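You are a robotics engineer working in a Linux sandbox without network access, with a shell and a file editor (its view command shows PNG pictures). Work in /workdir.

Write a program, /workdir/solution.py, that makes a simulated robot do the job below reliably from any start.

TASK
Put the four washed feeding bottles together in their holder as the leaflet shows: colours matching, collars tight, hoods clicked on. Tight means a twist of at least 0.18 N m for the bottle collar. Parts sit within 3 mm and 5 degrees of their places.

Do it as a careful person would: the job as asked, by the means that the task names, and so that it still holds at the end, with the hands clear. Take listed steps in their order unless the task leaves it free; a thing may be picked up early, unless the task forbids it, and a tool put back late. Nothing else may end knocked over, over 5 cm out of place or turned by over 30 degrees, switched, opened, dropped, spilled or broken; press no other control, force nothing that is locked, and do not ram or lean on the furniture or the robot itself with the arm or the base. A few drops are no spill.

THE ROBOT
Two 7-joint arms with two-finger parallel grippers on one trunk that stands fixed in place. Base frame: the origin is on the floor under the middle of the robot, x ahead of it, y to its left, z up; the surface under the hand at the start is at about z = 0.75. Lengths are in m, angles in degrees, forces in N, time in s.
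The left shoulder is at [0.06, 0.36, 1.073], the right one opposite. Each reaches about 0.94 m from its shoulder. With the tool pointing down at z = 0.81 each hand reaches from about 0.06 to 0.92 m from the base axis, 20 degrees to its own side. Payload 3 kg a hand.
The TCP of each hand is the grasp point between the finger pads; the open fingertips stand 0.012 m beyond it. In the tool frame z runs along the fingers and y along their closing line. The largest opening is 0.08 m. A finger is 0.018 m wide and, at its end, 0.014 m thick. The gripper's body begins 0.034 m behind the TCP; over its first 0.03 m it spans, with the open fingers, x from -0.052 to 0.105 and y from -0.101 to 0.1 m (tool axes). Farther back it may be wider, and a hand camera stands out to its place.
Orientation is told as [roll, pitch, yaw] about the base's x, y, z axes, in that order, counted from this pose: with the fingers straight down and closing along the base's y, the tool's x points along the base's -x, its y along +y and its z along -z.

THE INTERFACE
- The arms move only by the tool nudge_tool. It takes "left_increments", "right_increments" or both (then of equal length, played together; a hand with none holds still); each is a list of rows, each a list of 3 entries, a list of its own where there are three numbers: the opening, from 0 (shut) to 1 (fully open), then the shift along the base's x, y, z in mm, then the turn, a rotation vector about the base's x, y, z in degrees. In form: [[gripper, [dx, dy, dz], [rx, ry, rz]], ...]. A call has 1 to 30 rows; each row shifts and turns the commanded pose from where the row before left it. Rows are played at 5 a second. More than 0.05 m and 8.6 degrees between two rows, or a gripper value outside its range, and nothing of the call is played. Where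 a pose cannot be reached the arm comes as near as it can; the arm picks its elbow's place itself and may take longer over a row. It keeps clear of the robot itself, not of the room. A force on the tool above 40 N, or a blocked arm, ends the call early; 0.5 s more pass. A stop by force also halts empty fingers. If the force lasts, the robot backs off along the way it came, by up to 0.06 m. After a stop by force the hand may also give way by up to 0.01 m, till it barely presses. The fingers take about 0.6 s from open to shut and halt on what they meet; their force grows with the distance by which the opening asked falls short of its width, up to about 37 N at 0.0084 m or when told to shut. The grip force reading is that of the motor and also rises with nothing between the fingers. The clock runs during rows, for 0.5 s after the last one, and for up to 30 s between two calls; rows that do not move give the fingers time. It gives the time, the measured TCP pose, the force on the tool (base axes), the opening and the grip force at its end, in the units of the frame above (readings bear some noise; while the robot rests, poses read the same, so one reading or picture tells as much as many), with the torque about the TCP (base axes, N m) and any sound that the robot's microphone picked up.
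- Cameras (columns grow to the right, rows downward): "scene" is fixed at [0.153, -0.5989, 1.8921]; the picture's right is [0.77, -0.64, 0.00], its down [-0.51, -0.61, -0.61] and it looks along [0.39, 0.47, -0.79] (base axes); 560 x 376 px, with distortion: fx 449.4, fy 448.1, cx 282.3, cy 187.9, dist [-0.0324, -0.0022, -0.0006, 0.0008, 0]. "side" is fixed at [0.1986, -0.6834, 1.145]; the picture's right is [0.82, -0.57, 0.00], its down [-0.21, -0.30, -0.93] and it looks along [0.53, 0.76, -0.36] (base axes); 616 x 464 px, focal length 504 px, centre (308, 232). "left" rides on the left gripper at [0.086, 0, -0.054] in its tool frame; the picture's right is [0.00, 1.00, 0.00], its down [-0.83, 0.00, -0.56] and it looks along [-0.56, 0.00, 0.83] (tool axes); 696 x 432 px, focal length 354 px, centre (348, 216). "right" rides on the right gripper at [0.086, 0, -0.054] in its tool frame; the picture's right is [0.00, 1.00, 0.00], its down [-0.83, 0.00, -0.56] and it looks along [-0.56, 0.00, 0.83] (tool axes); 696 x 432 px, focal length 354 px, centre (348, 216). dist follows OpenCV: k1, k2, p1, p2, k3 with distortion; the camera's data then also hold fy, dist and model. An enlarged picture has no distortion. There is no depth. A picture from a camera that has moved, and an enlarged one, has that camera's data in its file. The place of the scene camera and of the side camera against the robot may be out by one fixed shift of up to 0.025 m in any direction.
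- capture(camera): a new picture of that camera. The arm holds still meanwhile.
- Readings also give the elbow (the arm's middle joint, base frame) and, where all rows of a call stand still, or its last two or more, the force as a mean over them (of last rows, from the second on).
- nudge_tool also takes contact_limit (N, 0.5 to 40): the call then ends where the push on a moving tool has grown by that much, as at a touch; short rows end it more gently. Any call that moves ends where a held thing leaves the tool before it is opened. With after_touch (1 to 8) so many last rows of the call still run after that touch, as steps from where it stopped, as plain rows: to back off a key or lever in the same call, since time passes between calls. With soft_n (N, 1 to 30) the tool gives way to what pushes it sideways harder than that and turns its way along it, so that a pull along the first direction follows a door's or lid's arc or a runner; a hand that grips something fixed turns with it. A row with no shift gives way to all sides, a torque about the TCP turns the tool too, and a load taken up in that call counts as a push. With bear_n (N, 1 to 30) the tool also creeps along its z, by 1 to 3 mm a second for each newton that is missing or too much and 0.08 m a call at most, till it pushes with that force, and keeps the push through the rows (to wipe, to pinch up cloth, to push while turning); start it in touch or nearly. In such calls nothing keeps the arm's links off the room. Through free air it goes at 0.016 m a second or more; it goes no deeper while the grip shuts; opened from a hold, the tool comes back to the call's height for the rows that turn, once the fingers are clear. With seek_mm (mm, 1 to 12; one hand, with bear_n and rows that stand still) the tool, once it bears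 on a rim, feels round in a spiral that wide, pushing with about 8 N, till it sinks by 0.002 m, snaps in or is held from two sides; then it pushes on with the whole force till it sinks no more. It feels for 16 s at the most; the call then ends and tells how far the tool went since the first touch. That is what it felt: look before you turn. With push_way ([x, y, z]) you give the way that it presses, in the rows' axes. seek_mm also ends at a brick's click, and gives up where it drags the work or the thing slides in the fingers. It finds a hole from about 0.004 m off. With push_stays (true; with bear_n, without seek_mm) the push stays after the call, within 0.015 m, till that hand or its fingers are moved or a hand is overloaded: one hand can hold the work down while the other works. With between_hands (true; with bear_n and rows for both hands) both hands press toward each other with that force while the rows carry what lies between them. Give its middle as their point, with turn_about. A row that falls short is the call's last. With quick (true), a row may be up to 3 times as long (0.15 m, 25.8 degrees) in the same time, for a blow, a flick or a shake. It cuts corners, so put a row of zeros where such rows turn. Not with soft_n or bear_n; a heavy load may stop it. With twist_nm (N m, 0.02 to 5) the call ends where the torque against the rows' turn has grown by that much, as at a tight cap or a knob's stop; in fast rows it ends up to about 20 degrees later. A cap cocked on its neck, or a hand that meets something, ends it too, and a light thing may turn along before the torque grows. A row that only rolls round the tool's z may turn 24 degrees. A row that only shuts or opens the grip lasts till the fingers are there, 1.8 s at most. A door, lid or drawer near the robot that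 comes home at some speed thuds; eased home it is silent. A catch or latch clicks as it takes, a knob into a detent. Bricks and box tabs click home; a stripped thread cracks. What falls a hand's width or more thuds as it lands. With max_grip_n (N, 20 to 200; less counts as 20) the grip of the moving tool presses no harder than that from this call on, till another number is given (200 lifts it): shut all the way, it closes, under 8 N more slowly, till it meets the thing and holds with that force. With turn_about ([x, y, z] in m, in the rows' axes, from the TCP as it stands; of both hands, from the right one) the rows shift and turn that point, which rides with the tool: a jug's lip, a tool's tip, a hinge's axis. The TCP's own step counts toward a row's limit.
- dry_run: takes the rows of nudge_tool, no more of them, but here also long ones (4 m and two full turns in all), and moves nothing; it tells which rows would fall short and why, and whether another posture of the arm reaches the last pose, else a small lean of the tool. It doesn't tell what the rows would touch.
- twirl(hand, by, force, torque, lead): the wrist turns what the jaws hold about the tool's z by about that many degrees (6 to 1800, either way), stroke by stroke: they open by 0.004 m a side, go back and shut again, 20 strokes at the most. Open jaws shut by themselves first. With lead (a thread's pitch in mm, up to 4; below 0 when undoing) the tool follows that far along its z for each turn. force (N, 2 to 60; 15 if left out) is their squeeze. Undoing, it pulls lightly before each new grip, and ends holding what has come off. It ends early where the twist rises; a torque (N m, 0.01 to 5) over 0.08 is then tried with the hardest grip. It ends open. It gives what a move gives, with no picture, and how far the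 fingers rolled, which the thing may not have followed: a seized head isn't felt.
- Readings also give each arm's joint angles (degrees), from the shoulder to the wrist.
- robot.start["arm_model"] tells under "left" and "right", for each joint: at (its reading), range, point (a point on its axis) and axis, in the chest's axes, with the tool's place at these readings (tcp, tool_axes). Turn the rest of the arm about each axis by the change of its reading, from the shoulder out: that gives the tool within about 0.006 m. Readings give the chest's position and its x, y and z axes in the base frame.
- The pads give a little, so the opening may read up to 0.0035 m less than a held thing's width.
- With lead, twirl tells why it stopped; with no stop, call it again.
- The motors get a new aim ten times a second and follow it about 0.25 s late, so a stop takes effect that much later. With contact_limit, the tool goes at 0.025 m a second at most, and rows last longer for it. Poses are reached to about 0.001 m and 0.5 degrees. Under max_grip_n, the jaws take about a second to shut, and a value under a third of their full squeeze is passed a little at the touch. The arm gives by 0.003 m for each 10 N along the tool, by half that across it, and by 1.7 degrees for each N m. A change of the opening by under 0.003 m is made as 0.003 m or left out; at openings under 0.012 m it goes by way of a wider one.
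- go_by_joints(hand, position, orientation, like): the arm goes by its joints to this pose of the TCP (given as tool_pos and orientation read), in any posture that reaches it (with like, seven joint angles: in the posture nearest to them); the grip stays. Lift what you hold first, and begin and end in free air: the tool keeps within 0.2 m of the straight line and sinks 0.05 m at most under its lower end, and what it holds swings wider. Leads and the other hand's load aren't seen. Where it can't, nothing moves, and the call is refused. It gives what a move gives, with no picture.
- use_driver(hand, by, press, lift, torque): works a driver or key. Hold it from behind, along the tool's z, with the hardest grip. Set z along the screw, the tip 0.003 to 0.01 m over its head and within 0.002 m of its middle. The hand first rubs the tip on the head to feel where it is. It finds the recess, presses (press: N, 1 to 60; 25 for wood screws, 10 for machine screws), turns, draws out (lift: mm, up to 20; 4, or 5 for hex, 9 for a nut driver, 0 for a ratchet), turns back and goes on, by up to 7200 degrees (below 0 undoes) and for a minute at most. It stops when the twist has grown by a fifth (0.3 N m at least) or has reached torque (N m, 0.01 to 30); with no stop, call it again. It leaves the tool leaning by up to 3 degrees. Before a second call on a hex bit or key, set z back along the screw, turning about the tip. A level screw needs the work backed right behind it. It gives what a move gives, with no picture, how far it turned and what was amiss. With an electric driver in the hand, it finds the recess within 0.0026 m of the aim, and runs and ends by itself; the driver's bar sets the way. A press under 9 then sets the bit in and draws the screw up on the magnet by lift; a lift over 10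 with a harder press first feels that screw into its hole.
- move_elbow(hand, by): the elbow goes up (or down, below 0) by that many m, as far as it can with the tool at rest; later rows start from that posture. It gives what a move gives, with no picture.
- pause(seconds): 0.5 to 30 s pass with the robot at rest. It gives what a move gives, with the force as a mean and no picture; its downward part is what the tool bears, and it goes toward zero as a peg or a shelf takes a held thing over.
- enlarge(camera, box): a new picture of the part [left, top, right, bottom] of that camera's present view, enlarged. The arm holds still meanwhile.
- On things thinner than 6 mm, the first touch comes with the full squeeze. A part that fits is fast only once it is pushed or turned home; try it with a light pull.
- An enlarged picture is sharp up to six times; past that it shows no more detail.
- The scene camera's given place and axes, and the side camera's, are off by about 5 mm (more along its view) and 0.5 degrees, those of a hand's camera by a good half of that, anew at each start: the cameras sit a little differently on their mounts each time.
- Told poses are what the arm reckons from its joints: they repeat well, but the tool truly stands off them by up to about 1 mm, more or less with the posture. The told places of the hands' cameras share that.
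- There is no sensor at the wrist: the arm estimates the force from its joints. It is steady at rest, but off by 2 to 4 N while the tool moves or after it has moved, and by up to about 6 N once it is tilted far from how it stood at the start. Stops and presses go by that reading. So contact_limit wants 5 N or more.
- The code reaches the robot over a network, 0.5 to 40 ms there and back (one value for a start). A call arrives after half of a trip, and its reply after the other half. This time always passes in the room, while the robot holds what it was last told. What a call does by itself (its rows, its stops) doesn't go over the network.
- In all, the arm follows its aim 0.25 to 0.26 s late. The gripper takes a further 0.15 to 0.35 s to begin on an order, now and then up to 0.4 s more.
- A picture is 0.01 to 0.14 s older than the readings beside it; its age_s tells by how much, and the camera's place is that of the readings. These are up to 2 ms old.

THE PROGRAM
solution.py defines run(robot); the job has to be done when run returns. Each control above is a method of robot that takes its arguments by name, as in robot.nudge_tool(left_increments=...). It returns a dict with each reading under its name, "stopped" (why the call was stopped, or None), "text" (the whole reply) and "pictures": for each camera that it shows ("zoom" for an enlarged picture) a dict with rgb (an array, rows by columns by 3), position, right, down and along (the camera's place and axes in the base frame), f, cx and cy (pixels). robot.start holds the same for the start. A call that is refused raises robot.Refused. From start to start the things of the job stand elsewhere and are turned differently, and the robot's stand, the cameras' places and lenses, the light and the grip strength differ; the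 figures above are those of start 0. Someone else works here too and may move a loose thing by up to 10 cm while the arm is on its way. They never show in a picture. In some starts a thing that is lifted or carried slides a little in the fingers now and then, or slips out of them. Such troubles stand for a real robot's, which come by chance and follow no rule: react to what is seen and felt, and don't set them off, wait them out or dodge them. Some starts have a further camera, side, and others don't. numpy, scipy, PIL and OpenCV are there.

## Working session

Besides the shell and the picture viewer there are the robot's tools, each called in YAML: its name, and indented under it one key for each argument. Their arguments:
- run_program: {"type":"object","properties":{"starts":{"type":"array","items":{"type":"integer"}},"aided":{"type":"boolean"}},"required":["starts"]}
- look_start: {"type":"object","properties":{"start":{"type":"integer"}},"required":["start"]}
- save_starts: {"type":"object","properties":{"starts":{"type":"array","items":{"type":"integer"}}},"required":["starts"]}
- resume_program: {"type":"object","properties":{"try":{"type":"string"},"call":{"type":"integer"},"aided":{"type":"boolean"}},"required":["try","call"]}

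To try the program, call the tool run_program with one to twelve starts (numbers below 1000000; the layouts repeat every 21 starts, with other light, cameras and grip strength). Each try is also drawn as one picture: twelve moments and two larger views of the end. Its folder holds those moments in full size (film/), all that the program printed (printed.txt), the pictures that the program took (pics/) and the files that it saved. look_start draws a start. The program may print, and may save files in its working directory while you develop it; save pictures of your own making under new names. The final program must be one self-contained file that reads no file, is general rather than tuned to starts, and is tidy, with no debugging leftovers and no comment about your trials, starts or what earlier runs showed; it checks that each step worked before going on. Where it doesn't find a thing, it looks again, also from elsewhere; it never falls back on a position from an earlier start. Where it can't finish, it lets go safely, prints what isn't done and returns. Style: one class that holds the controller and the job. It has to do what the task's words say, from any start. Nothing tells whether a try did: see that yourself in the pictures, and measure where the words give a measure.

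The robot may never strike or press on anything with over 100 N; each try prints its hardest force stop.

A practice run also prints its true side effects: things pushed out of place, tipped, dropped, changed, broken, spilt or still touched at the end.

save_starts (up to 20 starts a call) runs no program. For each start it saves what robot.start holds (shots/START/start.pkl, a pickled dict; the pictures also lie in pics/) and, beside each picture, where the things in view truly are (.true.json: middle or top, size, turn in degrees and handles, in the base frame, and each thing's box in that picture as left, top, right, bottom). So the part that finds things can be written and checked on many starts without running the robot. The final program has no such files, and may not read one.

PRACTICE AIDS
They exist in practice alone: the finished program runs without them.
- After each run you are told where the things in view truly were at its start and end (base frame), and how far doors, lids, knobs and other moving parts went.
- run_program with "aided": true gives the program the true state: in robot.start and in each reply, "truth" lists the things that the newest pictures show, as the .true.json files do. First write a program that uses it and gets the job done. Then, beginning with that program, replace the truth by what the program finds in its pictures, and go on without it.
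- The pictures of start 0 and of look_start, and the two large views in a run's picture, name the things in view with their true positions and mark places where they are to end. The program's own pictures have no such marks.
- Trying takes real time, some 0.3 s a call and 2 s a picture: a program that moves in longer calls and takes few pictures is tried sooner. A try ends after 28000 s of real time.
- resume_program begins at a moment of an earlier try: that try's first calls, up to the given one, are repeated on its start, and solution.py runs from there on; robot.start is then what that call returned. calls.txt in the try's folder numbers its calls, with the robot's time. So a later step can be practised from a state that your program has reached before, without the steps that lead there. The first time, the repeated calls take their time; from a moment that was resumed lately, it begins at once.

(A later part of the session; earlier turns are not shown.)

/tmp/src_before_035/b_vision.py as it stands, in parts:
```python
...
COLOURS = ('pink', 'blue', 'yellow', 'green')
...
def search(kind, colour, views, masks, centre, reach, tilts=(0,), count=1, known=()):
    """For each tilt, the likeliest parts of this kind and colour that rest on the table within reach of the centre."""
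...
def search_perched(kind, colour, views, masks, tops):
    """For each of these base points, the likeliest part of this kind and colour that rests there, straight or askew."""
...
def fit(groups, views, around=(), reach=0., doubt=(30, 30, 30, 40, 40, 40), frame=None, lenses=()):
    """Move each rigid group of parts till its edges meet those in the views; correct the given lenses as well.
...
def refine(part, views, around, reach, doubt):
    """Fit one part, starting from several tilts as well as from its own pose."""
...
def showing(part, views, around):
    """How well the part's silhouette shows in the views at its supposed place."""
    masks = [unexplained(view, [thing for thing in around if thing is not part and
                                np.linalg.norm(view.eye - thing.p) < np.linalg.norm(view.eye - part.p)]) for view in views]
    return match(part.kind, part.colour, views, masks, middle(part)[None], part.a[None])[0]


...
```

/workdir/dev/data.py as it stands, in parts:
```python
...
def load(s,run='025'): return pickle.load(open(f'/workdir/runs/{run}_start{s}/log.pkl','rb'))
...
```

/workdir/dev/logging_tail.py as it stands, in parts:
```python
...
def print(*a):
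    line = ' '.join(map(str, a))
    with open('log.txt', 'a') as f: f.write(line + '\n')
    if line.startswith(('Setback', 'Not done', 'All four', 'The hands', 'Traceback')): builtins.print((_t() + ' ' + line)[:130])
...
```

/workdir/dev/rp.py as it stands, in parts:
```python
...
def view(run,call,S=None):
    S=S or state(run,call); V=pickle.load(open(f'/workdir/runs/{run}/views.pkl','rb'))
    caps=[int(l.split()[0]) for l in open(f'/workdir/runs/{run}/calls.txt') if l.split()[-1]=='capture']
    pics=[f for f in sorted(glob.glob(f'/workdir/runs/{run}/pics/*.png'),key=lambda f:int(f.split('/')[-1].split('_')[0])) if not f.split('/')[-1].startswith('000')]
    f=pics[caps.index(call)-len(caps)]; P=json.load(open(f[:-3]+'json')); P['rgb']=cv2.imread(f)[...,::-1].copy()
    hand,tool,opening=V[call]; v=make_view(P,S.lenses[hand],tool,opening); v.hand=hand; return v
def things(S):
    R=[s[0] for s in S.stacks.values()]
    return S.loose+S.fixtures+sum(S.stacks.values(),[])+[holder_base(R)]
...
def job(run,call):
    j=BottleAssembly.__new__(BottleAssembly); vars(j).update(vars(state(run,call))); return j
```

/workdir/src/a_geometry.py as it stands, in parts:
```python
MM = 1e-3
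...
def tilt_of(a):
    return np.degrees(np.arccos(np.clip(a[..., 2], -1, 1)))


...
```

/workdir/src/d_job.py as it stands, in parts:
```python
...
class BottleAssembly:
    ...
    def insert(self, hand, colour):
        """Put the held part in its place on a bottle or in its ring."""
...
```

```bash
cd /workdir && sed -n 330,615p src/b_vision.py; cat dev/logging_tail.py; cat dev/rp.py; cat dev/ed.py
```

```text
            for _ in range(count):
                if scores.max(initial=0) > .2:
                    best = scores.argmax()
                    found.append(climb(kind, colour, views, masks, middles[best], axes[best]))
                    scores[np.linalg.norm(middles - middles[best], axis=1) < .025] = 0
    return found


def search_perched(kind, colour, views, masks, tops):
    """For each of these base points, the likeliest part of this kind and colour that rests there, straight or askew."""
    random, half, found = np.random.default_rng(0), SHAPES[kind].height / 2, []
    for top in tops:
        size = random.random((1500, 1)) * (np.arange(1500) > 0)[:, None]
        axes = unit(UP + size * random.normal(size=(1500, 3)) * [.4, .4, 0])
        middles = top + half * axes + size * random.normal([0, 0, .008], .007, (1500, 3))
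        best = match(kind, colour, views, masks, middles, axes).argmax()
        found.append(climb(kind, colour, views, masks, middles[best], axes[best]))
    return found


def overlap(part, other):
    """Whether two parts would take up the same room."""
    axis = part.p + np.outer(np.linspace(.25, .75, 5), part.a * SHAPES[part.kind].height)
    return np.sum(gap_to(other, axis) < (0 if part.kind == 'tube' else .3 * SHAPES[part.kind].radius)) > 1


def edge_offsets(view, colour, pixels, normals, silhouette, spread):
    """How far along the normals the picture's nearest edges lie (pixels), and how sure each is."""
    s = np.arange(-int(3 * spread + 3), int(3 * spread + 3) + 1.)
    line = pixels[:, None] + normals[:, None] * s[:, None]
    aside = 1.5 * normals[:, None, ::-1] * [-1, 1]
    profile = sum(sample(view.lab, line + k * aside, cv2.INTER_LINEAR) for k in (-1, 0, 1)) / 3
    slope = np.linalg.norm(profile[:, 2:] - profile[:, :-2], axis=2) / 2
    before, peak, after = slope[:, :-2], slope[:, 1:-1], slope[:, 2:]
    place = s[2:-2] + np.clip(.5 * (before - after) / np.minimum(before - 2 * peak + after, -1e-6), -1, 1)
    sure = ((peak >= before) & (peak > after)) * peak ** 2 / (peak ** 2 + 2.)
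    if colour:
        strength = sample(colour_map(view, colour), line, cv2.INTER_LINEAR)[..., 0]
        sure *= np.where(silhouette[:, None] & (strength[:, 4:] > strength[:, :-4] + 2), .3, 1)
    best = np.argmax(sure * peak ** .3 * np.exp(-.5 * (place / spread) ** 2), 1)[:, None]
    return np.take_along_axis(place, best, 1)[:, 0], np.take_along_axis(sure, best, 1)[:, 0]


def best_shift(view, colour, pixels, normals, reach, inset):
    """The shift of a silhouette in the picture, within reach (pixels), at which it best meets its colour."""
    shifts = grid((0, 0), reach, max(1., inset / 2)).reshape(-1, 1, 2)
    inner, outer = (sample(colour_map(view, colour), pixels + shifts + k * inset * normals) for k in (-1, 1))
    scores = np.mean(inner[..., 1] * np.clip((inner[..., 0] - outer[..., 0]) / 12, 0, 1), 1)
    scores *= 1 - .1 * np.sum(shifts[:, 0] ** 2, 1) / reach ** 2
    near = np.linalg.norm(shifts[:, 0] - shifts[scores.argmax(), 0], axis=1) < 2 * inset
    weights = near * np.maximum(scores - .9 * scores.max(), 0) + 1e-9
    return weights @ shifts[:, 0] / weights.sum(), scores.max()


def measure(view, colour, points, outward, tangents, silhouette, spread, reach=0.):
    """Edge equations of model points in a view: the way that each would move its edge, the offset (m) and a weight."""
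    pixels = project(view, points)
    scale = view.f / ((points - view.eye) @ view.axes[2])
    normals = unit(project(view, points + tangents * 1e-4) - pixels)[:, ::-1] * [1, -1]
    normals *= np.sign(np.sum((project(view, points + outward * 1e-4) - pixels) * normals, 1))[:, None]
    ways = normals @ view.axes[:2] - np.outer(np.sum(normals * (pixels - view.centre), 1) / view.f, view.axes[2])
    if reach:
        edge = slice(None, None, 1 + silhouette.sum() // 80)
        shift, score = best_shift(view, colour, pixels[silhouette][edge], normals[silhouette][edge],
                                  reach * scale.mean(), 1.6 * MM * scale.mean())
        return ways, normals @ shift / scale, np.full(len(points), score ** 3)
    width = max(spread * scale.mean(), .8)
    offsets, sure = edge_offsets(view, colour, pixels, normals, silhouette, width)
    return ways, offsets / scale, sure / (1 + (offsets / width) ** 2) ** 2


def pad_edges(view):
    """Edges of the black finger pads, which mark the tool frame in the picture."""
    rows = [[(point * MM + [0, view.opening / 2, 0]) * mirror, np.multiply(outward, mirror), unit(np.subtract(b, a)) * mirror]
            for a, b, outward in PAD_EDGES for point in np.linspace(a, b, 12) for mirror in ([1, 1, 1], [1, -1, 1])]
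    points, outward, tangents = np.swapaxes(rows, 0, 1) @ view.tool[1].T
    return view.tool[0] + points, outward, tangents, np.zeros(len(points), bool)


def visible_edges(part, view, others):
    """The part's edges that neither the fingers nor other things hide, or None if too few show."""
    far, size = np.linalg.norm(view.eye - middle(part)), SHAPES[part.kind].radius + SHAPES[part.kind].height
    if np.any(np.abs(project(view, middle(part)) - view.centre) > view.centre + view.f * size / far):
        return None
    edges = outline(part, view.eye, max(MM, far / 150))
    keep = sample(view.clear, project(view, edges[0])) > 0
    keep &= ~hidden(edges[0], view.eye, without(others, [part]))
    return [column[keep] for column in edges] if edges[3][keep].sum() >= 10 else None


def shift_parts(parts, shift, twist, pivot):
    for part in parts:
        part.p, part.a = pivot + shift + turn(twist) @ (part.p - pivot), turn(twist) @ part.a


def fit(groups, views, around=(), reach=0., doubt=(30, 30, 30, 40, 40, 40), frame=None, lenses=()):
    """Move each rigid group of parts till its edges meet those in the views; correct the given lenses as well.

    reach is how far off the groups may be at first. doubt tells the errors to expect in their place (mm) and
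    turn (degrees), in the base axes about their middles, or else in the frame, which is a place and its axes.
    """
    count, parts = len(groups), sum(groups, [])
    pivots = [frame[0] if frame else np.mean([middle(part) for part in group], 0) for group in groups]
    firm = np.kron(np.eye(2), frame[1] if frame else np.eye(3)) / np.r_[np.multiply(doubt[:3], MM), np.radians(doubt[3:])]
    stiffness = block_diag(*[firm @ firm.T] * count, *[np.diag([.005 ** -2] * 3 + [.005 ** -2] * 3)] * len(lenses))
    moved = np.concatenate([np.zeros(6 * count)] + [np.r_[lens.shift, lens.twist] for lens in lenses])
    for stage in [[(reach, 2.5), (.6 * reach, 2.5)]] * bool(reach) + [[(0, 1.5), (0, 1)], [(0, .7), (0, .5), (0, .35), (0, .35)]]:
        sightings = [(view, i, part, visible_edges(part, view, [*parts, *around]))
                     for view in views for i in range(count) for part in groups[i]]
        sightings += [(view, None, None, pad_edges(view)) for view in views if lenses]
        sightings = [sighting for sighting in sightings if sighting[3]]
        for coarse, spread in stage:
            H, g, support = stiffness.copy(), -stiffness @ moved, {id(part): np.zeros(2) for part in parts}
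            for view, i, part, edges in sightings:
                ways, offsets, weights = measure(view, part and part.colour, *edges, spread * MM, coarse * bool(part))
                J = np.zeros((len(ways), len(moved) // 6, 6))
                if part:
                    J[:, i] = np.c_[ways, np.cross(edges[0] - pivots[i], ways)]
                    support[id(part)] += np.sum(weights * (.5 + .5 * edges[3])), np.sum(.5 + .5 * edges[3])
                for k in [k for k, lens in enumerate(lenses) if lens is view.lens]:
                    J[:, count + k] = -np.c_[ways @ view.axes.T, np.cross(edges[0] - view.eye, ways) @ view.axes.T]
                J, weights = J.reshape(len(ways), -1), weights / np.sum((edges[0] - view.eye) ** 2 * 1e-4, 1)
                H += J.T @ (J * weights[:, None])
                g += J.T @ (weights * offsets)
            step = np.linalg.solve(H, g).reshape(-1, 2, 3)
            moved += step.ravel()
            for view, i, part, edges in sightings:
                if part:
                    edges[0] = pivots[i] + step[i, 0] + (edges[0] - pivots[i]) @ turn(step[i, 1]).T
            for i in range(count):
                shift_parts(groups[i], *step[i], pivots[i])
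                pivots[i] = pivots[i] + step[i, 0]
            for lens, (shift, twist) in zip(lenses, moved.reshape(-1, 2, 3)[count:].copy()):
                lens.shift, lens.twist = shift, twist
            for view in views:
                aim(view)
    for part in parts:
        part.quality = support[id(part)][0] / (support[id(part)][1] + 5)


def refine(part, views, around, reach, doubt):
    """Fit one part, starting from several tilts as well as from its own pose."""
    half, others = SHAPES[part.kind].height / 2, without(around, [part])
    axes = [part.a, part.a, *unit(part.a + np.vstack([across(part.a), -across(part.a)]) * min(.33, .006 / half))]
    trials = [make_part(part.kind, part.colour, middle(part) - a * half, a) for a in axes + [UP] * int(part.a[2] > .8)]
    for trial in trials:
        fit([[trial]], views, others, reach * (trial is not trials[0]), doubt)
    best = max(trials, key=lambda trial: trial.quality + .05 * (trial.a[2] > .9995) + .02 * (trial is trials[0]))
    part.p, part.a, part.quality = best.p, best.a, best.quality


def fit_held(hold, view):
    """The part between the pads as the view shows it. It may have slid or swung there, but not across the pads."""
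    (p, R), trials = view.tool, []
    for reach, slide, swing in [(0, 0, 0)] + [(3, slide, swing) for slide in (0, 4, 9) for swing in (0, -.13, .13)]:
        flat = R @ turn([0, swing, 0]) * [1, 0, 1]
        part = make_part(hold.kind, hold.colour, p + flat @ (hold.p - slide * MM * UP @ R), flat @ hold.a)
        if hold.grip.ask:
            part.squash = np.eye(3) - max(1 - view.opening / hold.grip.width, 0) * np.outer(R[:, 1], R[:, 1])
        fit([[part]], [view], (), reach * MM, (3, .4, 3, 1, 6, 1), (p, R))
        trials.append((part.quality - np.linalg.norm(middle(part) - p - R @ middle(hold)) / .1, part))
    return max(trials, key=lambda trial: trial[0])[1]


def showing(part, views, around):
    """How well the part's silhouette shows in the views at its supposed place."""
    masks = [unexplained(view, [thing for thing in around if thing is not part and
                                np.linalg.norm(view.eye - thing.p) < np.linalg.norm(view.eye - part.p)]) for view in views]
    return match(part.kind, part.colour, views, masks, middle(part)[None], part.a[None])[0]


def row_of_rings(found):
    """The feet of the four rings, from the parts found for each colour; None unless three of them agree."""
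    best, most, anchors = None, 2, [(k, part.p[:2]) for k, parts in enumerate(found) for part in parts]
    for (i, first), (j, second) in permutations(anchors, 2):
        row = first + np.outer(np.arange(4) - i, unit((second - first) * (j - i))) * RING_PITCH
        count = sum(max(0, 1 - (np.linalg.norm(place - row[k]) / .02) ** 2) for k, place in anchors)
        if count > most:
            best, most = at_height(row, PLATE), count
    return best


def balance(views):
    """Colour gains that make the whitest things in these views neutral."""
    pixels = np.vstack([view.rgb[::4, ::4].reshape(-1, 3) for view in views]).astype(float)
    pixels = pixels[pixels.max(1) < 250]
    white = np.median(pixels[pixels.min(1) >= np.percentile(pixels.min(1), 97)], 0)
    return white.mean() / white


def pad_shift(views):
    """Roughly how far the camera of these views sits from its told place, by where the black pads show."""
    view, light = views[0], np.log(np.mean([view.lab[..., 0] for view in views], 0) + 5)
    (points, outward, _, _), best = pad_edges(view), np.zeros(3)
    for step in (1.2 * MM, .3 * MM):
        shifts = best + step * np.stack(np.meshgrid(*map(np.arange, (-7, -7, -14), (8, 8, 15))), -1).reshape(-1, 1, 3)
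        inner, outer = (sample(light, project(view, points + k * (step + .3 * MM) * outward - shifts @ view.axes))
                        for k in (-1, 1))
        best = shifts[np.mean(np.clip(outer - inner, 0, .8) - .1 * inner, 1).argmax(), 0]
    return view.lens.shift + best


def leaflet_corners(x, y, yaw):
    """Corners of the leaflet's face, for rows of places of its lower edge."""
    width, length, lean = LEAFLET
    foot, back, left = at_height(np.stack([x, y], -1), TABLE), heading(yaw), heading(yaw + np.pi / 2) * width / 2
    rise = length * (back * np.cos(lean) + UP * np.sin(lean))
    return np.stack([foot + left, foot - left, foot - left + rise, foot + left + rise], -2)


def find_leaflet(views, holder):
    """The leaflet on its stand behind the holder, as a box."""
    best, span = np.r_[holder[:2] + [.23, 0], 0], np.array([.11, .16, .4])
    for _ in range(3):
        places = lattice(best - span, best + span, 15)
        corners, scores = leaflet_corners(*places.T), 0
        sides = np.roll(corners, -1, 1) - corners
        edges = (corners + np.linspace(.04, .8, 10)[:, None, None, None] * sides)[:, :, [0, 1, 3]]
        inward = unit(np.roll(sides, -1, 1))[:, [0, 1, 3]] * (3 * MM + span[0] / 14)
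        for view in views:
            image = np.dstack([colour_map(view, 'white'), view.clear.astype(np.float32)])
            inner, outer = (sample(image, project(view, edges + k * inward)) for k in (1, -1))
            paper = inner[..., 1] * np.clip((inner[..., 0] - outer[..., 0]) / 12, 0, 1)
            scores += np.sum(inner[..., 2] * outer[..., 2] * (paper - .3), (0, 2))
        best, span = places[scores.argmax()], span / 3
    corners = leaflet_corners(*best)
    axes = unit([corners[1] - corners[0], corners[3] - corners[0]])
    axes = np.vstack([axes, np.cross(*axes)])
    return make_box(corners.mean(0) - .06 * axes[2], axes, (LEAFLET[0] / 2, LEAFLET[1] / 2, .06))


def find_holes(views, masks, centre, reach):
    """Places that may be drying blocks, told by the dark hole in the grey top of each."""
    holes = []
    for view in views:
        size = 1 + 2 * int(view.f * 7 * MM / (view.eye[2] - BLOCK_TOP))
        top = cv2.morphologyEx(view.lab[..., 0], cv2.MORPH_CLOSE, np.ones((size, size), np.uint8))
        holes.append((view.lab[..., 0] < .55 * top) & (top > 15))
    xy = grid(centre, reach, MM * 1.5)
    share, seen = mosaic(views, masks, holes, at_height(xy, BLOCK_TOP))
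    score, found = (cv2.blur(share, (4, 4)) - cv2.blur(share, (13, 13))) * (seen > 1.5), []
    while score.max() > .4:
        found.append(xy.reshape(-1, 2)[score.argmax()])
        score[np.linalg.norm(xy - found[-1], axis=2) < .02] = 0
    return found


def row_of_blocks(places):
    """The drying blocks as boxes: the row of four that meets most of these places, or all such rows."""
    rows, places = [], at_height(np.reshape(places, (-1, 2)), (MAT + BLOCK_TOP) / 2)
< truncated lines 251-260 >
...f count == most and all(gap_to(block, place) > 0 for block in blocks):
                blocks.append(make_box(place, np.array([way, np.cross(UP, way), UP]), (.012, .012, BLOCK_TOP - place[2])))
    return blocks


def map_floor(views, masks, centre):
    """A map of the table that tells bare wood from mats and whatever else is not."""
    wood = [(np.abs(view.hsv[..., 0] - 35) < 13) & (view.hsv[..., 1] > .17) for view in views]
    xy = grid(centre, (.4, .75), 2 * MM)
    share, seen = mosaic(views, [cv2.erode(mask, np.ones((7, 7))) for mask in masks], wood, at_height(xy, TABLE + 4 * MM))
    nearest = ndimage.distance_transform_edt(seen < .5, return_distances=False, return_indices=True)
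    bare = ndimage.binary_opening(share[tuple(nearest)] > .5, iterations=2)
    patches = ndimage.label(ndimage.binary_opening(~bare, iterations=4))[0]
    covered = ndimage.binary_dilation((patches > 0) & (np.bincount(patches.ravel())[patches] > 2500))
    return Record(xy=xy, bare=bare & (seen > .5), height=np.where(covered, MAT, TABLE))


def floor_under(floor, points):
    cells = np.clip((points[..., :2] - floor.xy[0, 0]) / (2 * MM) + .5, 0, np.array(floor.height.shape) - 1).astype(int)
    return floor.height[cells[..., 0], cells[..., 1]]


def holder_base(rings):
    """The plate under the rings, as a box."""
    row = unit((rings[0].p - rings[-1].p) * [1, 1, 0])
    centre = at_height(np.mean([ring.p[:2] for ring in rings], 0), TABLE + 5 * MM)
    return make_box(centre, np.array([np.cross(row, UP), row, UP]), (.04, .153, .005))


# ================= development logging =================
import pickle, time, traceback, os
np.set_printoptions(precision=4, suppress=True, linewidth=200)
_J = Record(job=None, n=0, calls=0, quiet=0, t0=time.time(), worst={})
import builtins
def print(*a):
    line = ' '.join(map(str, a))
    with open('log.txt', 'a') as f: f.write(line + '\n')
    if line.startswith(('Setback', 'Not done', 'All four', 'The hands', 'Traceback')): builtins.print((_t() + ' ' + line)[:130])
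def _t(): return f"[{_J.calls} t{_J.job.state['clock']:.0f}]"
def _d(p): return f"{p.kind}/{p.colour} {(p.p / MM).round(1)} t{tilt_of(p.a):.0f} q{p.quality:.2f}"
def _draw(v, parts, name):
    im = np.clip(v.rgb * v.lens.gain, 0, 255).astype(np.uint8)
    for p in parts:
        if p.kind == 'box': continue
        P, N, T, s = outline(p, v.eye, max(1.5 * MM, np.linalg.norm(p.p - v.eye) / 70)); k = ~hidden(P, v.eye, [o for o in parts if o is not p and o.kind != 'box'])
        for (x, y), f in zip(project(v, P[k]), s[k]):
            if abs(x) < 3000 and abs(y) < 3000: cv2.circle(im, (int(x * 16), int(y * 16)), 12, (255, 0, 0) if f else (0, 255, 255), -1, cv2.LINE_AA, 4)
    cv2.putText(im, name, (4, 16), 0, .55, (255, 0, 255), 2)
    cv2.imwrite(f'v_{name}.jpg', im[..., ::-1], [cv2.IMWRITE_JPEG_QUALITY, 80])
class _Counted:
    def __init__(s, r): s.r = r; s.start = r.start; s.Refused = r.Refused
    def __getattr__(s, n):
        def f(**k):
            _J.calls += 1; r = getattr(s.r, n)(**k)
            _J.text = r['text']
            if r.get('truth'): _J.truth = r['truth']
            if n not in ('capture', 'dry_run'):
                with open('trace.txt', 'a') as f: f.write(f"{_J.calls} {n} {r['clock']:.1f} " + ' | '.join(' '.join(str(r[h + c]) for c in ('_tool_pos', '_orientation', '_joint angles', '_elbow', '_force', '_torque', '_gripper_width', '_grasp_force')) for h in SIDE if h + '_increments' in k or k.get('hand') == h) + '\n')
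            return r
        return f
def _truth(p):
    T = [t for t in getattr(_J, 'truth', []) if {'bottle': 'feeding', 'ring': 'xx'}.get(p.kind, p.kind) in t['name']]
    if not T: return ''
    t = min(T, key=lambda t: np.linalg.norm(middle(p) - t['centre'])); e = (middle(p) - t['centre']) / MM
    return f" ERR {e.round(1)} tilt {t['tilt']}" if np.linalg.norm(e) < 25 else ''
class Logged(BottleAssembly):
    def __init__(s, robot):
        super().__init__(_Counted(robot)); _J.job = s; s.last = None; s.inhand = []
    def call(s, control, **k):
        st = super().call(control, **k)
        if st or s.state.get('heard'):
            h = k.get('hand') or [h for h in SIDE if h + '_increments' in k][0]
            print(_t(), '   stop', (st or '')[:130].split('; the comm')[0], s.state.get('heard'), s.state[h + '_tool_pos'], 'F', s.state[h + '_force'], 'w', s.state[h + '_gripper_width'])
        return st
    def flush(s):
        if s.last:
            v, name = s.last; s.last = None; _draw(v, s.loose + sum(s.stacks.values(), []) + s.inhand, name); s.inhand = []
    def play(s, hand, steps, **k):
        s.flush(); r = super().play(hand, steps, **k)
        if 'bear_n' in k: print(_t(), '   bear', k, s.state[hand + '_tool_pos'], 'F', s.state[hand + '_force'], 'w', s.state[hand + '_gripper_width'], [l[:200] for l in s.state['text'].split('\n') if not l.startswith(('left', 'right', 'chest', 'clock', 'truth'))] if 'seek_mm' in k else '')
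        return r
    def look(s, hand):
        v = super().look(hand); v.n = _J.calls; v.hand = hand; s.last = v, f'{_J.calls:04d}'
        _J.views[v.n] = (hand, v.tool, v.opening); return v
    def get_bearings(s):
        s.bearings = getattr(s, 'bearings', 0) + 1
        if s.bearings > 9 or time.time() - _J.t0 > 5400: raise KeyboardInterrupt
        super().get_bearings()
    def tour(s):
        s.views = super().tour(); return s.views
    def survey(s):
        t = time.process_time(); super().survey()
        print(_t(), 'SURVEY', s.centre(), len(s.fixtures) - 3, 'blocks; wanted', s.wanted(), f'cpu {time.process_time() - t:.0f}', [(l.shift / MM).round(1) for l in s.lenses.values()])
        print('   weak:', [_d(p) + f' s{getattr(p, "score", 0):.2f}' for p in s.loose if p.quality < .35 or getattr(p, 'score', 1) < .65])
        for v in s.views: _draw(v, s.loose + sum(s.stacks.values(), []), f'{v.n:04d}')
        s.last = None; s.dump()
    def dump(s):
        pickle.dump({k: v for k, v in vars(s).items() if k not in ('robot', 'state', 'views', 'last', 'inhand', 'floor') and not callable(v)}, open(f'state_{_J.calls:04d}.pkl', 'wb'))
        if _J.floor is not s.floor: pickle.dump(s.floor, open(f'floor_{_J.calls:04d}.pkl', 'wb')); _J.floor = s.floor
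        pickle.dump(_J.views, open('views.pkl', 'wb'))
    def next_step(s):
        s.flush(); s.dump(); print(_t(), 'STEP', s.left_to_do()[0][0], f'wall {time.time() - _J.t0:.0f} cpu {time.process_time():.0f}')
        try: super().next_step()
        except Exception: s.flush(); s.dump(); print(_t(), 'FAILED'); raise
    def close_on(s, part, costs):
        row, column = np.unravel_index(costs.argmin(), costs.shape); hand, hold = list(SIDE)[row], HOLDS[part.kind][column]
        was = middle(part); print(_t(), ' take', hand, _d(part), f'slant {np.degrees(np.arctan2(hold.a[0], -hold.a[2])):.0f} w{hold.grip.width}')
        try: return super().close_on(part, costs)
        finally: print(_t(), '   seen', _d(part), 'moved', ((middle(part) - was) / MM).round(1), _truth(part), 'tool', s.state[hand + '_orientation'], 'w', s.state[hand + '_gripper_width'], s.state[hand + '_grasp_force'])
    def check_held(s, hand, view):
        h = s.held[hand]; p, a = h.p, h.a; global fit_held; keep = fit_held; got = []
        def spy(*k): got.append(keep(*k)); s.inhand = [got[0]]; return got[0]
        fit_held = spy
        try: part = super().check_held(hand, view)
        except RuntimeError: print(_t(), '   lost', _d(got[0]), view.opening, s.state[hand + '_grasp_force']); raise
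        finally: fit_held = keep
        part.quality = got[0].quality
        print(_t(), f'   held d{((h.p - p) / MM).round(1)} da{np.degrees(np.cross(a, h.a)).round(1)} q{part.quality:.2f} w{view.opening} f{s.state[hand + "_grasp_force"]}', _truth(part)); return part
    def follow_stack(s, colour, view, around=()):
        k = s.stacks[colour]; was = k[len(k) > 1].p; p = super().follow_stack(colour, view, around)
        print(_t(), f'   stack {colour} {(p / MM).round(1)} d{((p - was) / MM).round(1)} off-ring {((p - k[0].p) / MM).round(1)[:2]} q', [round(float(x.quality), 2) for x in k], _truth(k[len(k) > 1])); return p
    def descend(s, hand, p, R, *a):
        r = super().descend(hand, p, R, *a)
        if a and r < .003: return r
        print(_t(), f'   down {((s.pose(hand)[0] - p) / MM).round(1)} F', s.state[hand + '_force'], f'tilt {tilt_of(-R[:, 2]):.0f}'); return r
    def check_seated(s, hand, part, colour):
        try: super().check_seated(hand, part, colour)
        finally: print(_t(), '   seated', _d(part), 'off', ((part.p - s.seat(part.kind, colour).p) / MM).round(1), _truth(part))
    def settle(s, hand, p, R):
        try: super().settle(hand, p, R)
        except RuntimeError: print(_t(), '   SHORT', p, Rotation.from_matrix(R @ DOWNWARD).as_euler('xyz', degrees=True).round(), s.state[hand + '_tool_pos'], s.state[hand + '_orientation'], s.state[hand + '_joint angles']); raise
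    def reaches(s, hand, poses):
        r = super().reaches(hand, poses)
        if not r: print(_t(), '   DRY', hand, poses[-1][0], Rotation.from_matrix(poses[-1][1] @ DOWNWARD).as_euler('xyz', degrees=True).round(), _J.text[:260])
        return r
    def change_posture(s, hand, *a):
        was = s.state[hand + '_joint angles']; r = super().change_posture(hand, *a); print(_t(), '   posture', hand, was, s.state[hand + '_joint angles'] if r else 'REFUSED'); return r
    def set_down(s, hand, rest):
        print(_t(), ' set down', _d(rest)); super().set_down(hand, rest)
    def make_room(s):
        c = s.centre(); super().make_room(); print(_t(), 'ROOM', ((s.centre() - c) / MM).round(1), [round(float(stance(s.arms, {k: stack_up(v[0], ('bottle', 'teat')) for k, v in s.stacks.items()}, c, s.fixtures, s.floor)[0]), 1) for c in COLOURS])
    def twist(s, hand):
        log, play = [], s.play
        def spy(*a, **k):
            r = play(*a, **k); log.append((s.state[hand + '_torque'][2], s.state[OTHER[hand] + '_torque'][2])); return r
        log.append((s.state[hand + '_torque'][2], s.state[OTHER[hand] + '_torque'][2])); s.play = spy
        try: r = super().twist(hand)
        finally: del s.play
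        print(_t(), '   twist', hand, r, log, 'F', s.state[hand + '_force'], s.state[OTHER[hand] + '_force'], s.state[OTHER[hand] + '_joint angles']); return r
class Short(Logged):
    def left_to_do(s): return [x for x in super().left_to_do() if x[1] == s.only]
    def mount(s, kind):
        last = s.hold_costs(s.seat(kind, s.only)) + [np.inf if hold.makeshift else 0 for hold in HOLDS[kind]]
        part, first = min([(p, s.hold_costs(p)) for p in s.loose if p.kind == kind and p.colour == TINTS.get(kind, s.only)], key=lambda x: np.min(x[1] + last))
        if first.min() == np.inf: s.make_way(part)
        elif np.min(first + last) < 14: s.insert(s.take(part, first + last), s.only)
        else: s.shift(part, *s.resting_place(part, first, last))
    def tighten(s):
        rest = set(COLOURS) - {s.only}; s.tight |= rest
        try: super().tighten()
        finally: s.tight -= rest
    def clear_front(s):
        rest = set(COLOURS) - {s.only}; s.tight |= rest
        try: super().clear_front()
        finally: s.tight -= rest
def run(robot):
    _J.views = {}; _J.floor = None
    job = Logged(robot)
    if os.path.exists('/workdir/dev/SHORT'):
        job = Short(robot); job.only = COLOURS[int(robot.start['right_tool_pos'][0] * 1e4) % 4]; print('ONLY', job.only, os.getcwd())
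    if os.path.exists('/workdir/dev/SURVEY_ONLY'):
        job.let_go_safely(); job.survey()
        if job.wanted(): job.survey()
        try: exec(open('/workdir/dev/SURVEY_ONLY').read(), globals() | {'job': job})
        except Exception: print(traceback.format_exc())
        job.flush()
        pickle.dump(getattr(_J, 'truth', None), open('truth.pkl', 'wb')); print(_t(), 'END', f'wall {time.time() - _J.t0:.0f} cpu {time.process_time():.0f}'); return
    if RESUME:
        import glob
        for f in sorted(glob.glob(f'/workdir/runs/{RESUME[0]}/state_*.pkl')):
            if int(f[-8:-4]) <= RESUME[1]: vars(job).update(pickle.load(open(f, 'rb')))
        floors = [f for f in sorted(glob.glob(f'/workdir/runs/{RESUME[0]}/floor_*.pkl')) if int(f[-8:-4]) <= RESUME[1]]
        job.floor = pickle.load(open(floors[-1], 'rb')) if floors else pickle.load(open('/tmp/scene105.pkl', 'rb'))[3]
        _J.calls = RESUME[1]
        for k, n in enumerate(('let_go_safely', 'survey')):
            def once(k=k, n=n): delattr(job, n)
            setattr(job, n, once)
    try: job.run()
    except (Exception, KeyboardInterrupt): print(traceback.format_exc())
    job.flush(); job.dump(); print(_t(), 'END', f'wall {time.time() - _J.t0:.0f} cpu {time.process_time():.0f}')
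import sys,os; os.environ['OMP_NUM_THREADS']=os.environ['OPENBLAS_NUM_THREADS']='1'
sys.path.insert(0,'/workdir/dev')
from vt import *
import json,copy
def state(run,call):
    S={}
    for f in sorted(glob.glob(f'/workdir/runs/{run}/state_*.pkl')):
        if int(f[-8:-4])<=call: S.update(pickle.load(open(f,'rb')))
    if 'floor' not in S:
        F=[f for f in sorted(glob.glob(f'/workdir/runs/{run}/floor_*.pkl')) if int(f[-8:-4])<=call]
        S['floor']=pickle.load(open(F[-1],'rb')) if F else pickle.load(open(f"/tmp/scene{105+int(run.split('start')[1])%21}.pkl",'rb'))[3]
    return Record(**S)
def view(run,call,S=None):
    S=S or state(run,call); V=pickle.load(open(f'/workdir/runs/{run}/views.pkl','rb'))
    caps=[int(l.split()[0]) for l in open(f'/workdir/runs/{run}/calls.txt') if l.split()[-1]=='capture']
    pics=[f for f in sorted(glob.glob(f'/workdir/runs/{run}/pics/*.png'),key=lambda f:int(f.split('/')[-1].split('_')[0])) if not f.split('/')[-1].startswith('000')]
    f=pics[caps.index(call)-len(caps)]; P=json.load(open(f[:-3]+'json')); P['rgb']=cv2.imread(f)[...,::-1].copy()
    hand,tool,opening=V[call]; v=make_view(P,S.lenses[hand],tool,opening); v.hand=hand; return v
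def things(S):
    R=[s[0] for s in S.stacks.values()]
    return S.loose+S.fixtures+sum(S.stacks.values(),[])+[holder_base(R)]
def nearest(S,p,kind=None): return min([x for x in S.loose if kind in(None,x.kind)],key=lambda x:np.linalg.norm(x.p[:2]-p[:2]))
def d(p): return f"{p.kind}/{p.colour} {(p.p / MM).round(1)} t{tilt_of(p.a):.1f} q{p.quality:.2f}"
def show(ims,n=2,scale=1): sheet(ims,'/tmp/a.png',n,scale)
exec(compile(open('/workdir/src/d_job.py').read(),'/workdir/src/d_job.py','exec'))
def job(run,call):
    j=BottleAssembly.__new__(BottleAssembly); vars(j).update(vars(state(run,call))); return j
def ed(f,*pairs):
    p=f if f.startswith('/') else f'/workdir/src/{f}.py'; s=open(p).read()
    for a,b in zip(pairs[::2],pairs[1::2]):
        assert s.count(a)==1,(s.count(a),a); s=s.replace(a,b)
    open(p,'w').write(s)
def between(f,a,b,new):
    p=f if f.startswith('/') else f'/workdir/src/{f}.py'; s=open(p).read(); assert s.count(a)==1,(s.count(a),a)
    i=s.index(a); j=s.index(b,i+len(a)) if b else len(s); open(p,'w').write(s[:i]+new+s[j:])
```

```bash
cd /workdir && ls runs | tail -8; grep -h -A3 "take.*teat" runs/035_*/log.txt | grep seen | sed 's/.*tool/tool/' | head -40; grep -n -B8 -A3 "lost" runs/035_start298/log.txt | cut -c1-220
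```

```text
034_start285
034_start288
035_start295
035_start297
035_start298
035_start300
035_start301
035_start302
tool [0.1, -0.6, 0.0] w 0.0212 3.9
tool [-0.1, 0.1, 0.2] w 0.022 2.7
tool [-0.2, -15.7, 74.8] w 0.022 2.6
tool [-0.1, -0.2, 0.4] w 0.0222 2.3
tool [0.3, -0.4, 29.8] w 0.0221 2.1
tool [0.2, -0.7, 30.0] w 0.0222 1.6
tool [0.0, -15.6, 105.1] w 0.0224 2.0
tool [-0.4, 14.7, -0.3] w 0.0208 6.0
tool [0.2, -16.0, 60.5] w 0.0217 0.2
tool [0.2, -15.7, 75.1] w 0.0218 3.4
tool [0.0, 14.9, 30.1] w 0.0199 6.6
tool [-0.1, -0.2, -14.9] w 0.022 2.6
tool [0.2, -0.2, 60.3] w 0.0223 2.7
tool [0.0, -15.5, 165.0] w 0.0223 2.9
tool [0.2, 15.0, 44.9] w 0.0223 2.3
tool [0.6, 0.0, -30.2] w 0.0219 2.3
tool [0.5, -0.2, -30.0] w 0.0219 3.1
tool [0.7, 29.7, -165.2] w 0.0221 3.3
tool [-0.1, -0.8, 0.0] w 0.0223 1.2
tool [-0.3, -0.6, 30.1] w 0.0225 2.6
tool [-0.1, -0.6, 29.7] w 0.0225 1.8
tool [-0.1, 15.1, 45.1] w 0.0225 2.2
122-[361 t566]    down [-0.1  0.   0. ] F [-0.8, -0.5, 0.4] tilt 14
123-[366 t571]    stack yellow [538.  -10.8 760. ] d[-0.3 -0.  -0. ] off-ring [-0.2  0.4] q [0.47, 0.48, 0.19]  ERR [ 0.   0.2 -0. ] tilt 0
124-[366 t571]    seated teat/amber [538.  -10.3 875.3] t0 q0.52 off [0.  0.6 0.3]  ERR [-0.  -0.4  1.1] tilt 0
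125-[366 t571] STEP teat wall 861 cpu 87
126-[366 t571]  take right teat/amber [ 584.5 -416.9  751.4] t0 q0.65 slant -15 w0.025
127-[375 t588]    down [-0.4  0.6  0.4] F [0.4, -0.4, 0.9] tilt 16
128-[376 t589]    stop stopped in row 3 (right hand): the held thing left the tool None [0.5841, -0.4173, 0.7701] F [1.2, 0.3, 0.1] w 0.0172
129-[377 t591]    seen teat/amber [ 584.4 -417.6  751.1] t1 q0.70 moved [-0.1 -0.9 -0.3]  ERR [ 0.3 -0.8  0.9] tilt 0 tool [0.2, -16.0, 60.5] w 0.0217 0.2
130:[380 t594]    lost teat/amber [ 582.8 -419.1  821.6] t6 q0.07 0.0213 0.1
131-[380 t594] FAILED
132-Setback: the teat is not in the right hand
133-[384 t602]    posture right [-18.1, -50.7, 8.9, 149.5, 7.4, 80.8, -13.5] [-6.1, -50.1, 0.3, 149.6, 0.0, 80.4, -5.9]
```

```bash
cd /workdir && awk -F'[][ ]' '$2>=435 && $2<=530' runs/035_start295/log.txt | cut -c1-200
```

```text
[437 t692]    held d[ 0.6 -0.  -0.1] da[-0.1  0.3  0. ] q0.82 w0.022 f3.2  ERR [-0.7  0.5 -0.3] tilt 1
[437 t692]    stack green [621.8 -95.6 760. ] d[-0.  0.  0.] off-ring [-0.4 -0.3] q [0.41, 0.44, 0.35]  ERR [-0.2  0.4  0. ] tilt 0
[440 t697]    down [ 0.  -0.5  0.6] F [-0.8, -0.4, 1.3] tilt 1
[442 t700]    down [-0.4  0.5  0.1] F [0.7, -1.7, 1.5] tilt 1
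[447 t705]    stack green [621.7 -95.5 760. ] d[-0.1  0.1  0. ] off-ring [-0.3 -0.1] q [0.58, 0.44, 0.15]  ERR [-0.3  0.5  0. ] tilt 0
[447 t705]    seated teat/amber [621.8 -95.7 874.9] t0 q0.59 off [ 0.1 -0.1 -0.1]  ERR [-0.2  0.3 -0.3] tilt 0
[447 t705] STEP teat wall 1053 cpu 126
[447 t705]  take right teat/amber [ 450.7 -193.9  758.6] t2 q0.62 slant -15 w0.025
[456 t720]    down [-1.2 -0.1 -0.3] F [-0.3, -0.2, 3.3] tilt 16
[457 t721]    seen teat/amber [ 450.5 -195.2  758.4] t1 q0.70 moved [ 0.  -1.3 -0.2]  ERR [ 1.4 -1.5  0.2] tilt 0 tool [-0.2, -15.7, 74.8] w 0.022 2.6
[460 t723]    held d[ 1.  -0.1 -0.9] da[ 0.1  2.8 -0. ] q0.75 w0.022 f3.0  ERR [-0.1 -1.4  0.8] tilt 0
[465 t730]    held d[0.  0.2 0.2] da[-0.  -0.3  0. ] q0.86 w0.022 f2.4  ERR [ 0.1 -0.9  1. ] tilt 2
[465 t730]    stack pink [623.7 139.  760. ] d[0.6 0.1 0. ] off-ring [-0.  0.] q [0.27, 0.57, 0.43]  ERR [-0.3 -0.   0. ] tilt 0
[468 t734]    down [-0.7 -0.1  0.5] F [-0.4, 1.2, 1.8] tilt 17
[470 t736]    stop stopped in row 4 (right hand): the force on the tool changed by as much as was asked None [0.6243, 0.1391, 0.9016] F [0.2, 1.2, 1.0] w 0.026
[471 t738]    stop stopped in row 3 (right hand): the force on the tool changed by as much as was asked None [0.6244, 0.1391, 0.9014] F [-1.4, 0.1, 1.3] w 0.026
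[471 t738]    down [0.7 0.2 8.5] F [-1.4, 0.1, 1.3] tilt 17
[476 t743]    stack pink [623.7 138.7 760. ] d[ 0.  -0.3  0. ] off-ring [-0.1 -0. ] q [0.24, 0.6, 0.2]  ERR [-0.3 -0.3  0. ] tilt 0
[476 t743]    seated teat/amber [623.6 138.7 875.2] t1 q0.23 off [-0.   0.   0.2]  ERR [-1.9 -6.3 -5.1] tilt 24
[476 t743] STEP collar wall 1113 cpu 129
[476 t743]  take right collar/blue [ 691.2 -224.9  758.6] t1 q0.50 slant 0 w0.0492
[485 t760]    down [-0.9  0.6  0.3] F [-0.6, 0.0, 2.1] tilt 1
[486 t762]    seen collar/blue [ 690.6 -225.9  758.4] t1 q0.53 moved [-0.5 -0.7 -0.2]  ERR [ 0.5 -0.8 -0.6] tilt 0 tool [0.0, 0.7, 59.7] w 0.0488 38.7
[489 t764]    held d[-0.6  0.2 -0.3] da[ 0.3 -0.4  0. ] q0.57 w0.0488 f38.8  ERR [-0.1  0.9 -0.5] tilt 0
[494 t770]    held d[-0.1 -0.1  0. ] da[-0.1  0.  -0. ] q0.57 w0.0488 f38.6  ERR [-0.2  0.3 -0.2] tilt 0
[494 t770]    stack blue [624.2  60.6 760. ] d[-0.2  0.6 -0. ] off-ring [ 1.2 -0.2] q [0.33, 0.55, 0.29, 0.63]  ERR [0.2 0.6 0. ] tilt 0
[497 t778]    down [-0.3 -0.1 -1.3] F [0.4, -1.1, 2.2] tilt 1
[502 t783]    stack blue [624.9  60.4 760. ] d[ 0.7 -0.2 -0. ] off-ring [ 1.5 -0. ] q [0.39, 0.52, 0.0, 0.62]  ERR [0.9 0.4 0. ] tilt 0
[502 t783]    seated collar/blue [624.4  60.  865.4] t1 q0.56 off [-0.5 -0.5 -1.1]  ERR [0.4 0.1 0.4] tilt 0
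[502 t783] STEP collar wall 1190 cpu 135
[507 t794]    stack blue [623.4  58.2 760. ] d[-1.5 -2.2 -0. ] off-ring [ 0.8 -0.9] q [0.36, 0.5, 0.0, 0.35, 0.31]  ERR [-0.6 -1.8  0. ] tilt 0
[510 t801]    down [-0.2  0.2  0.2] F [1.3, 1.4, 1.4] tilt 0
[513 t805]    bear {'bear_n': 6} [0.6234, 0.0581, 0.8817] F [0.3, 1.2, 5.1] w 0.0484 
[514 t812]    stop  thud [0.6242, 0.058, 0.8801] F [1.8, 2.5, 5.2] w 0.0484
[514 t812]    bear {'bear_n': 6} [0.6242, 0.058, 0.8801] F [1.8, 2.5, 5.2] w 0.0484 
[521 t826]    bear {'bear_n': 6} [0.6237, 0.0576, 0.8824] F [1.1, 1.8, 4.8] w 0.0488 
[522 t832]    bear {'bear_n': 6} [0.6247, 0.0585, 0.8803] F [1.6, 2.7, 4.8] w 0.0488 
[529 t846]    bear {'bear_n': 6} [0.6252, 0.058, 0.8824] F [0.9, 3.1, 7.2] w 0.048 
[530 t853]    bear {'bear_n': 6} [0.6249, 0.0588, 0.8812] F [1.6, 3.5, 7.2] w 0.048 
```

```bash
cd /workdir && grep -H "SURVEY" runs/035_*/log.txt runs/034_*/log.txt | cut -c1-150 | awk '{print $1,$2,$3}' | tr '\n' ';'; ls runs/035_start298/state_* | tr '\n' ' ' | sed 's/runs.035_start298.state_//g'; ls dev
```

```text
runs/035_start295/log.txt:[40 t53] SURVEY;runs/035_start295/log.txt:[110 t188] SURVEY;runs/035_start297/log.txt:[39 t52] SURVEY;runs/035_start298/log.txt:[39 t52] SURVEY;runs/035_start298/log.txt:[418 t643] SURVEY;runs/035_start300/log.txt:[40 t52] SURVEY;runs/035_start300/log.txt:[659 t1090] SURVEY;runs/035_start301/log.txt:[39 t51] SURVEY;runs/035_start302/log.txt:[40 t52] SURVEY;runs/035_start302/log.txt:[160 t256] SURVEY;runs/034_start273/log.txt:[38 t52] SURVEY;runs/034_start273/log.txt:[330 t511] SURVEY;runs/034_start275/log.txt:[38 t52] SURVEY;runs/034_start275/log.txt:[321 t518] SURVEY;runs/034_start275/log.txt:[432 t699] SURVEY;runs/034_start275/log.txt:[529 t857] SURVEY;runs/034_start275/log.txt:[912 t1604] SURVEY;runs/034_start278/log.txt:[38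 t52] SURVEY;runs/034_start278/log.txt:[349 t580] SURVEY;runs/034_start278/log.txt:[394 t667] SURVEY;runs/034_start278/log.txt:[914 t1612] SURVEY;runs/034_start278/log.txt:[1145 t2016] SURVEY;runs/034_start282/log.txt:[38 t51] SURVEY;runs/034_start282/log.txt:[324 t557] SURVEY;runs/034_start282/log.txt:[369 t655] SURVEY;runs/034_start282/log.txt:[477 t854] SURVEY;runs/034_start282/log.txt:[837 t1466] SURVEY;runs/034_start282/log.txt:[1023 t1823] SURVEY;runs/034_start285/log.txt:[38 t51] SURVEY;runs/034_start285/log.txt:[275 t445] SURVEY;runs/034_start288/log.txt:[38 t52] SURVEY;runs/034_start288/log.txt:[225 t380] SURVEY;runs/034_start288/log.txt:[426 t748] SURVEY;runs/034_start288/log.txt:[687 t1196] SURVEY;0039.pkl 0055.pkl 0083.pkl 0109.pkl 0135.pkl 0161.pkl 0191.pkl 0223.pkl 0253.pkl 0276.pkl 0304.pkl 0337.pkl 0366.pkl 0380.pkl 0418.pkl 0446.pkl 0477.pkl 0503.pkl 0537.pkl 0565.pkl 0598.pkl 0624.pkl 0658.pkl 0684.pkl 0719.pkl 0749.pkl 0776.pkl 0803.pkl 0830.pkl 0861.pkl 0890.pkl 0920.pkl 0955.pkl cal0.py
data.py
e1.py
e10.py
e11.py
e12.py
e13.py
e14.py
e15.py
e16.py
e17.py
e18.py
e2.py
e3.py
e4.py
e5.py
e6.py
e7.py
e8.py
e9.py
ed.py
kin.py
logging_tail.py
measure.py
montage.py
rp.py
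sh.py
sheet.py
sim.py
solution_clean_v1.py
sv
sv.py
svall.py
t.py
t6.py
truth.py
vcore.py
vt.py
xlib.py
xvis.py
```

```bash
cd /workdir && cat > /tmp/t1.py <<'EOF'
import sys; sys.path.insert(0,'/workdir/dev')
from rp import *
for run,c in [('035_start298',418),('034_start273',330),('034_start275',321),('034_start278',349),('034_start278',394),('034_start282',324),('034_start282',369),('034_start285',275),('034_start288',225),('034_start288',426),('034_start282',477)]:
    j=job(run,c); V=pickle.load(open(f'/workdir/runs/{run}/views.pkl','rb'))
    calls=sorted(k for k in V if k<=c)[-10:]
    views=[view(run,k,j) for k in calls]
    out=[]
    for col in COLOURS:
        if j.mounted[col]:
            top=j.stacks[col][-1]
            sh=showing(top,views,j.things())
            j.stacks[col].pop()
            f=search_perched(top.kind,top.colour,views,[v.clear for v in views],[top.p])[0]
            fit([[f]],views,j.things(),4*MM,(9,9,9,20,20,20))
            if f.quality<.5: refine(f,views,j.things(),4*MM,(9,9,9,20,20,20))
            out.append(f"{top.kind} sh{sh:.2f} s{f.score:.2f} q{f.quality:.2f} d{np.linalg.norm(f.p-top.p)/MM:.0f} t{tilt_of(f.a):.0f}")
            j.stacks[col].append(top)
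    print(run,c,' | '.join(out))
EOF
./py /tmp/t1.py
```

```text
035_start298 418 tube sh0.44 s0.47 q0.48 d2 t1 | teat sh0.76 s0.78 q0.47 d1 t1 | teat sh0.69 s0.80 q0.56 d1 t1 | tube sh0.50 s0.60 q0.59 d4 t3
034_start273 330 bottle sh0.80 s0.74 q0.50 d1 t0 | tube sh0.48 s0.57 q0.50 d3 t3 | tube sh0.38 s0.42 q0.52 d2 t2 | bottle sh0.81 s0.76 q0.52 d1 t0
034_start275 321 tube sh0.47 s0.49 q0.52 d2 t2 | tube sh0.51 s0.53 q0.53 d1 t1 | tube sh0.35 s0.42 q0.47 d1 t0 | tube sh0.54 s0.66 q0.54 d7 t7
034_start278 349 bottle sh0.80 s0.70 q0.45 d1 t0 | bottle sh0.65 s0.58 q0.45 d1 t0 | tube sh0.31 s0.43 q0.46 d1 t1 | tube sh0.51 s0.61 q0.55 d4 t3
034_start278 394 bottle sh0.76 s0.67 q0.44 d1 t0 | bottle sh0.65 s0.57 q0.43 d2 t0 | tube sh0.42 s0.54 q0.50 d5 t4 | tube sh0.48 s0.52 q0.54 d1 t1
034_start282 324 tube sh0.52 s0.58 q0.50 d2 t1 | tube sh0.49 s0.56 q0.58 d3 t1 | tube sh0.35 s0.39 q0.61 d2 t1 | bottle sh0.69 s0.72 q0.57 d0 t1
034_start282 369 tube sh0.46 s0.54 q0.50 d2 t1 | tube sh0.45 s0.49 q0.57 d2 t1 | tube sh0.42 s0.56 q0.53 d1 t1 | bottle sh0.59 s0.63 q0.52 d2 t1
034_start285 275 tube sh0.45 s0.47 q0.50 d2 t2 | tube sh0.45 s0.48 q0.49 d1 t1 | tube sh0.35 s0.38 q0.44 d1 t1 | bottle sh0.62 s0.65 q0.48 d1 t0Traceback (most recent call last):
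  File "/tmp/t1.py", line 6, in <module>
    views=[view(run,k,j) for k in calls]
           ~~~~^^^^^^^^^
  File "/workdir/dev/rp.py", line 17, in view
    f=pics[caps.index(call)-len(caps)]; P=json.load(open(f[:-3]+'json')); P['rgb']=cv2.imread(f)[...,::-1].copy()
           ~~~~~~~~~~^^^^^^
ValueError: 195 is not in list
```

```bash
cd /workdir && cat > /tmp/t2.py <<'EOF'
import glob,re,collections,numpy as np
D=collections.defaultdict(list)
for f in sorted(glob.glob('/workdir/runs/03[2-5]_*/log.txt')):
    L=open(f).read().split('\n'); step=None
    for i,l in enumerate(L):
        m=re.search(r'STEP (\w+)',l)
        if m: step=m.group(1)
        if ' stack ' in l and ' held ' in L[i-1] and L[i-1].split(']')[0]==l.split(']')[0]:
            q=eval(re.search(r' q (\[.*?\])',l).group(1))
            D[step,len(q)].append((q[-1],f.split('/')[-2],l.split()[0]))
for k,v in D.items():
    v.sort(); print(k,len(v),v[:4],np.percentile([x[0] for x in v],[10,50]))
EOF
python3 /tmp/t2.py
```

```text
(None, 1) 3 [(0.0, '032_start246', '[80'), (0.0, '032_start246', '[90'), (0.0, '032_start246', '[95')] [0. 0.]
('bottle', 1) 54 [(0.0, '034_start275', '[157'), (0.18, '034_start278', '[156'), (0.22, '035_start301', '[137'), (0.31, '034_start275', '[127')] [0.326 0.53 ]
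('tube', 2) 58 [(0.0, '034_start273', '[351'), (0.0, '034_start273', '[406'), (0.0, '034_start278', '[186'), (0.0, '034_start278', '[243')] [0.  0.5]
('teat', 3) 54 [(0.16, '034_start278', '[503'), (0.19, '034_start282', '[526'), (0.21, '034_start278', '[560'), (0.27, '034_start288', '[506')] [0.293 0.435]
('collar', 4) 54 [(0.1, '035_start295', '[675'), (0.21, '034_start285', '[592'), (0.24, '034_start278', '[740'), (0.25, '034_start273', '[675')] [0.293 0.48 ]
('hood', 5) 50 [(0.3, '035_start302', '[984'), (0.32, '034_start273', '[1033'), (0.33, '034_start285', '[890'), (0.34, '034_start285', '[832')] [0.369 0.42 ]
```

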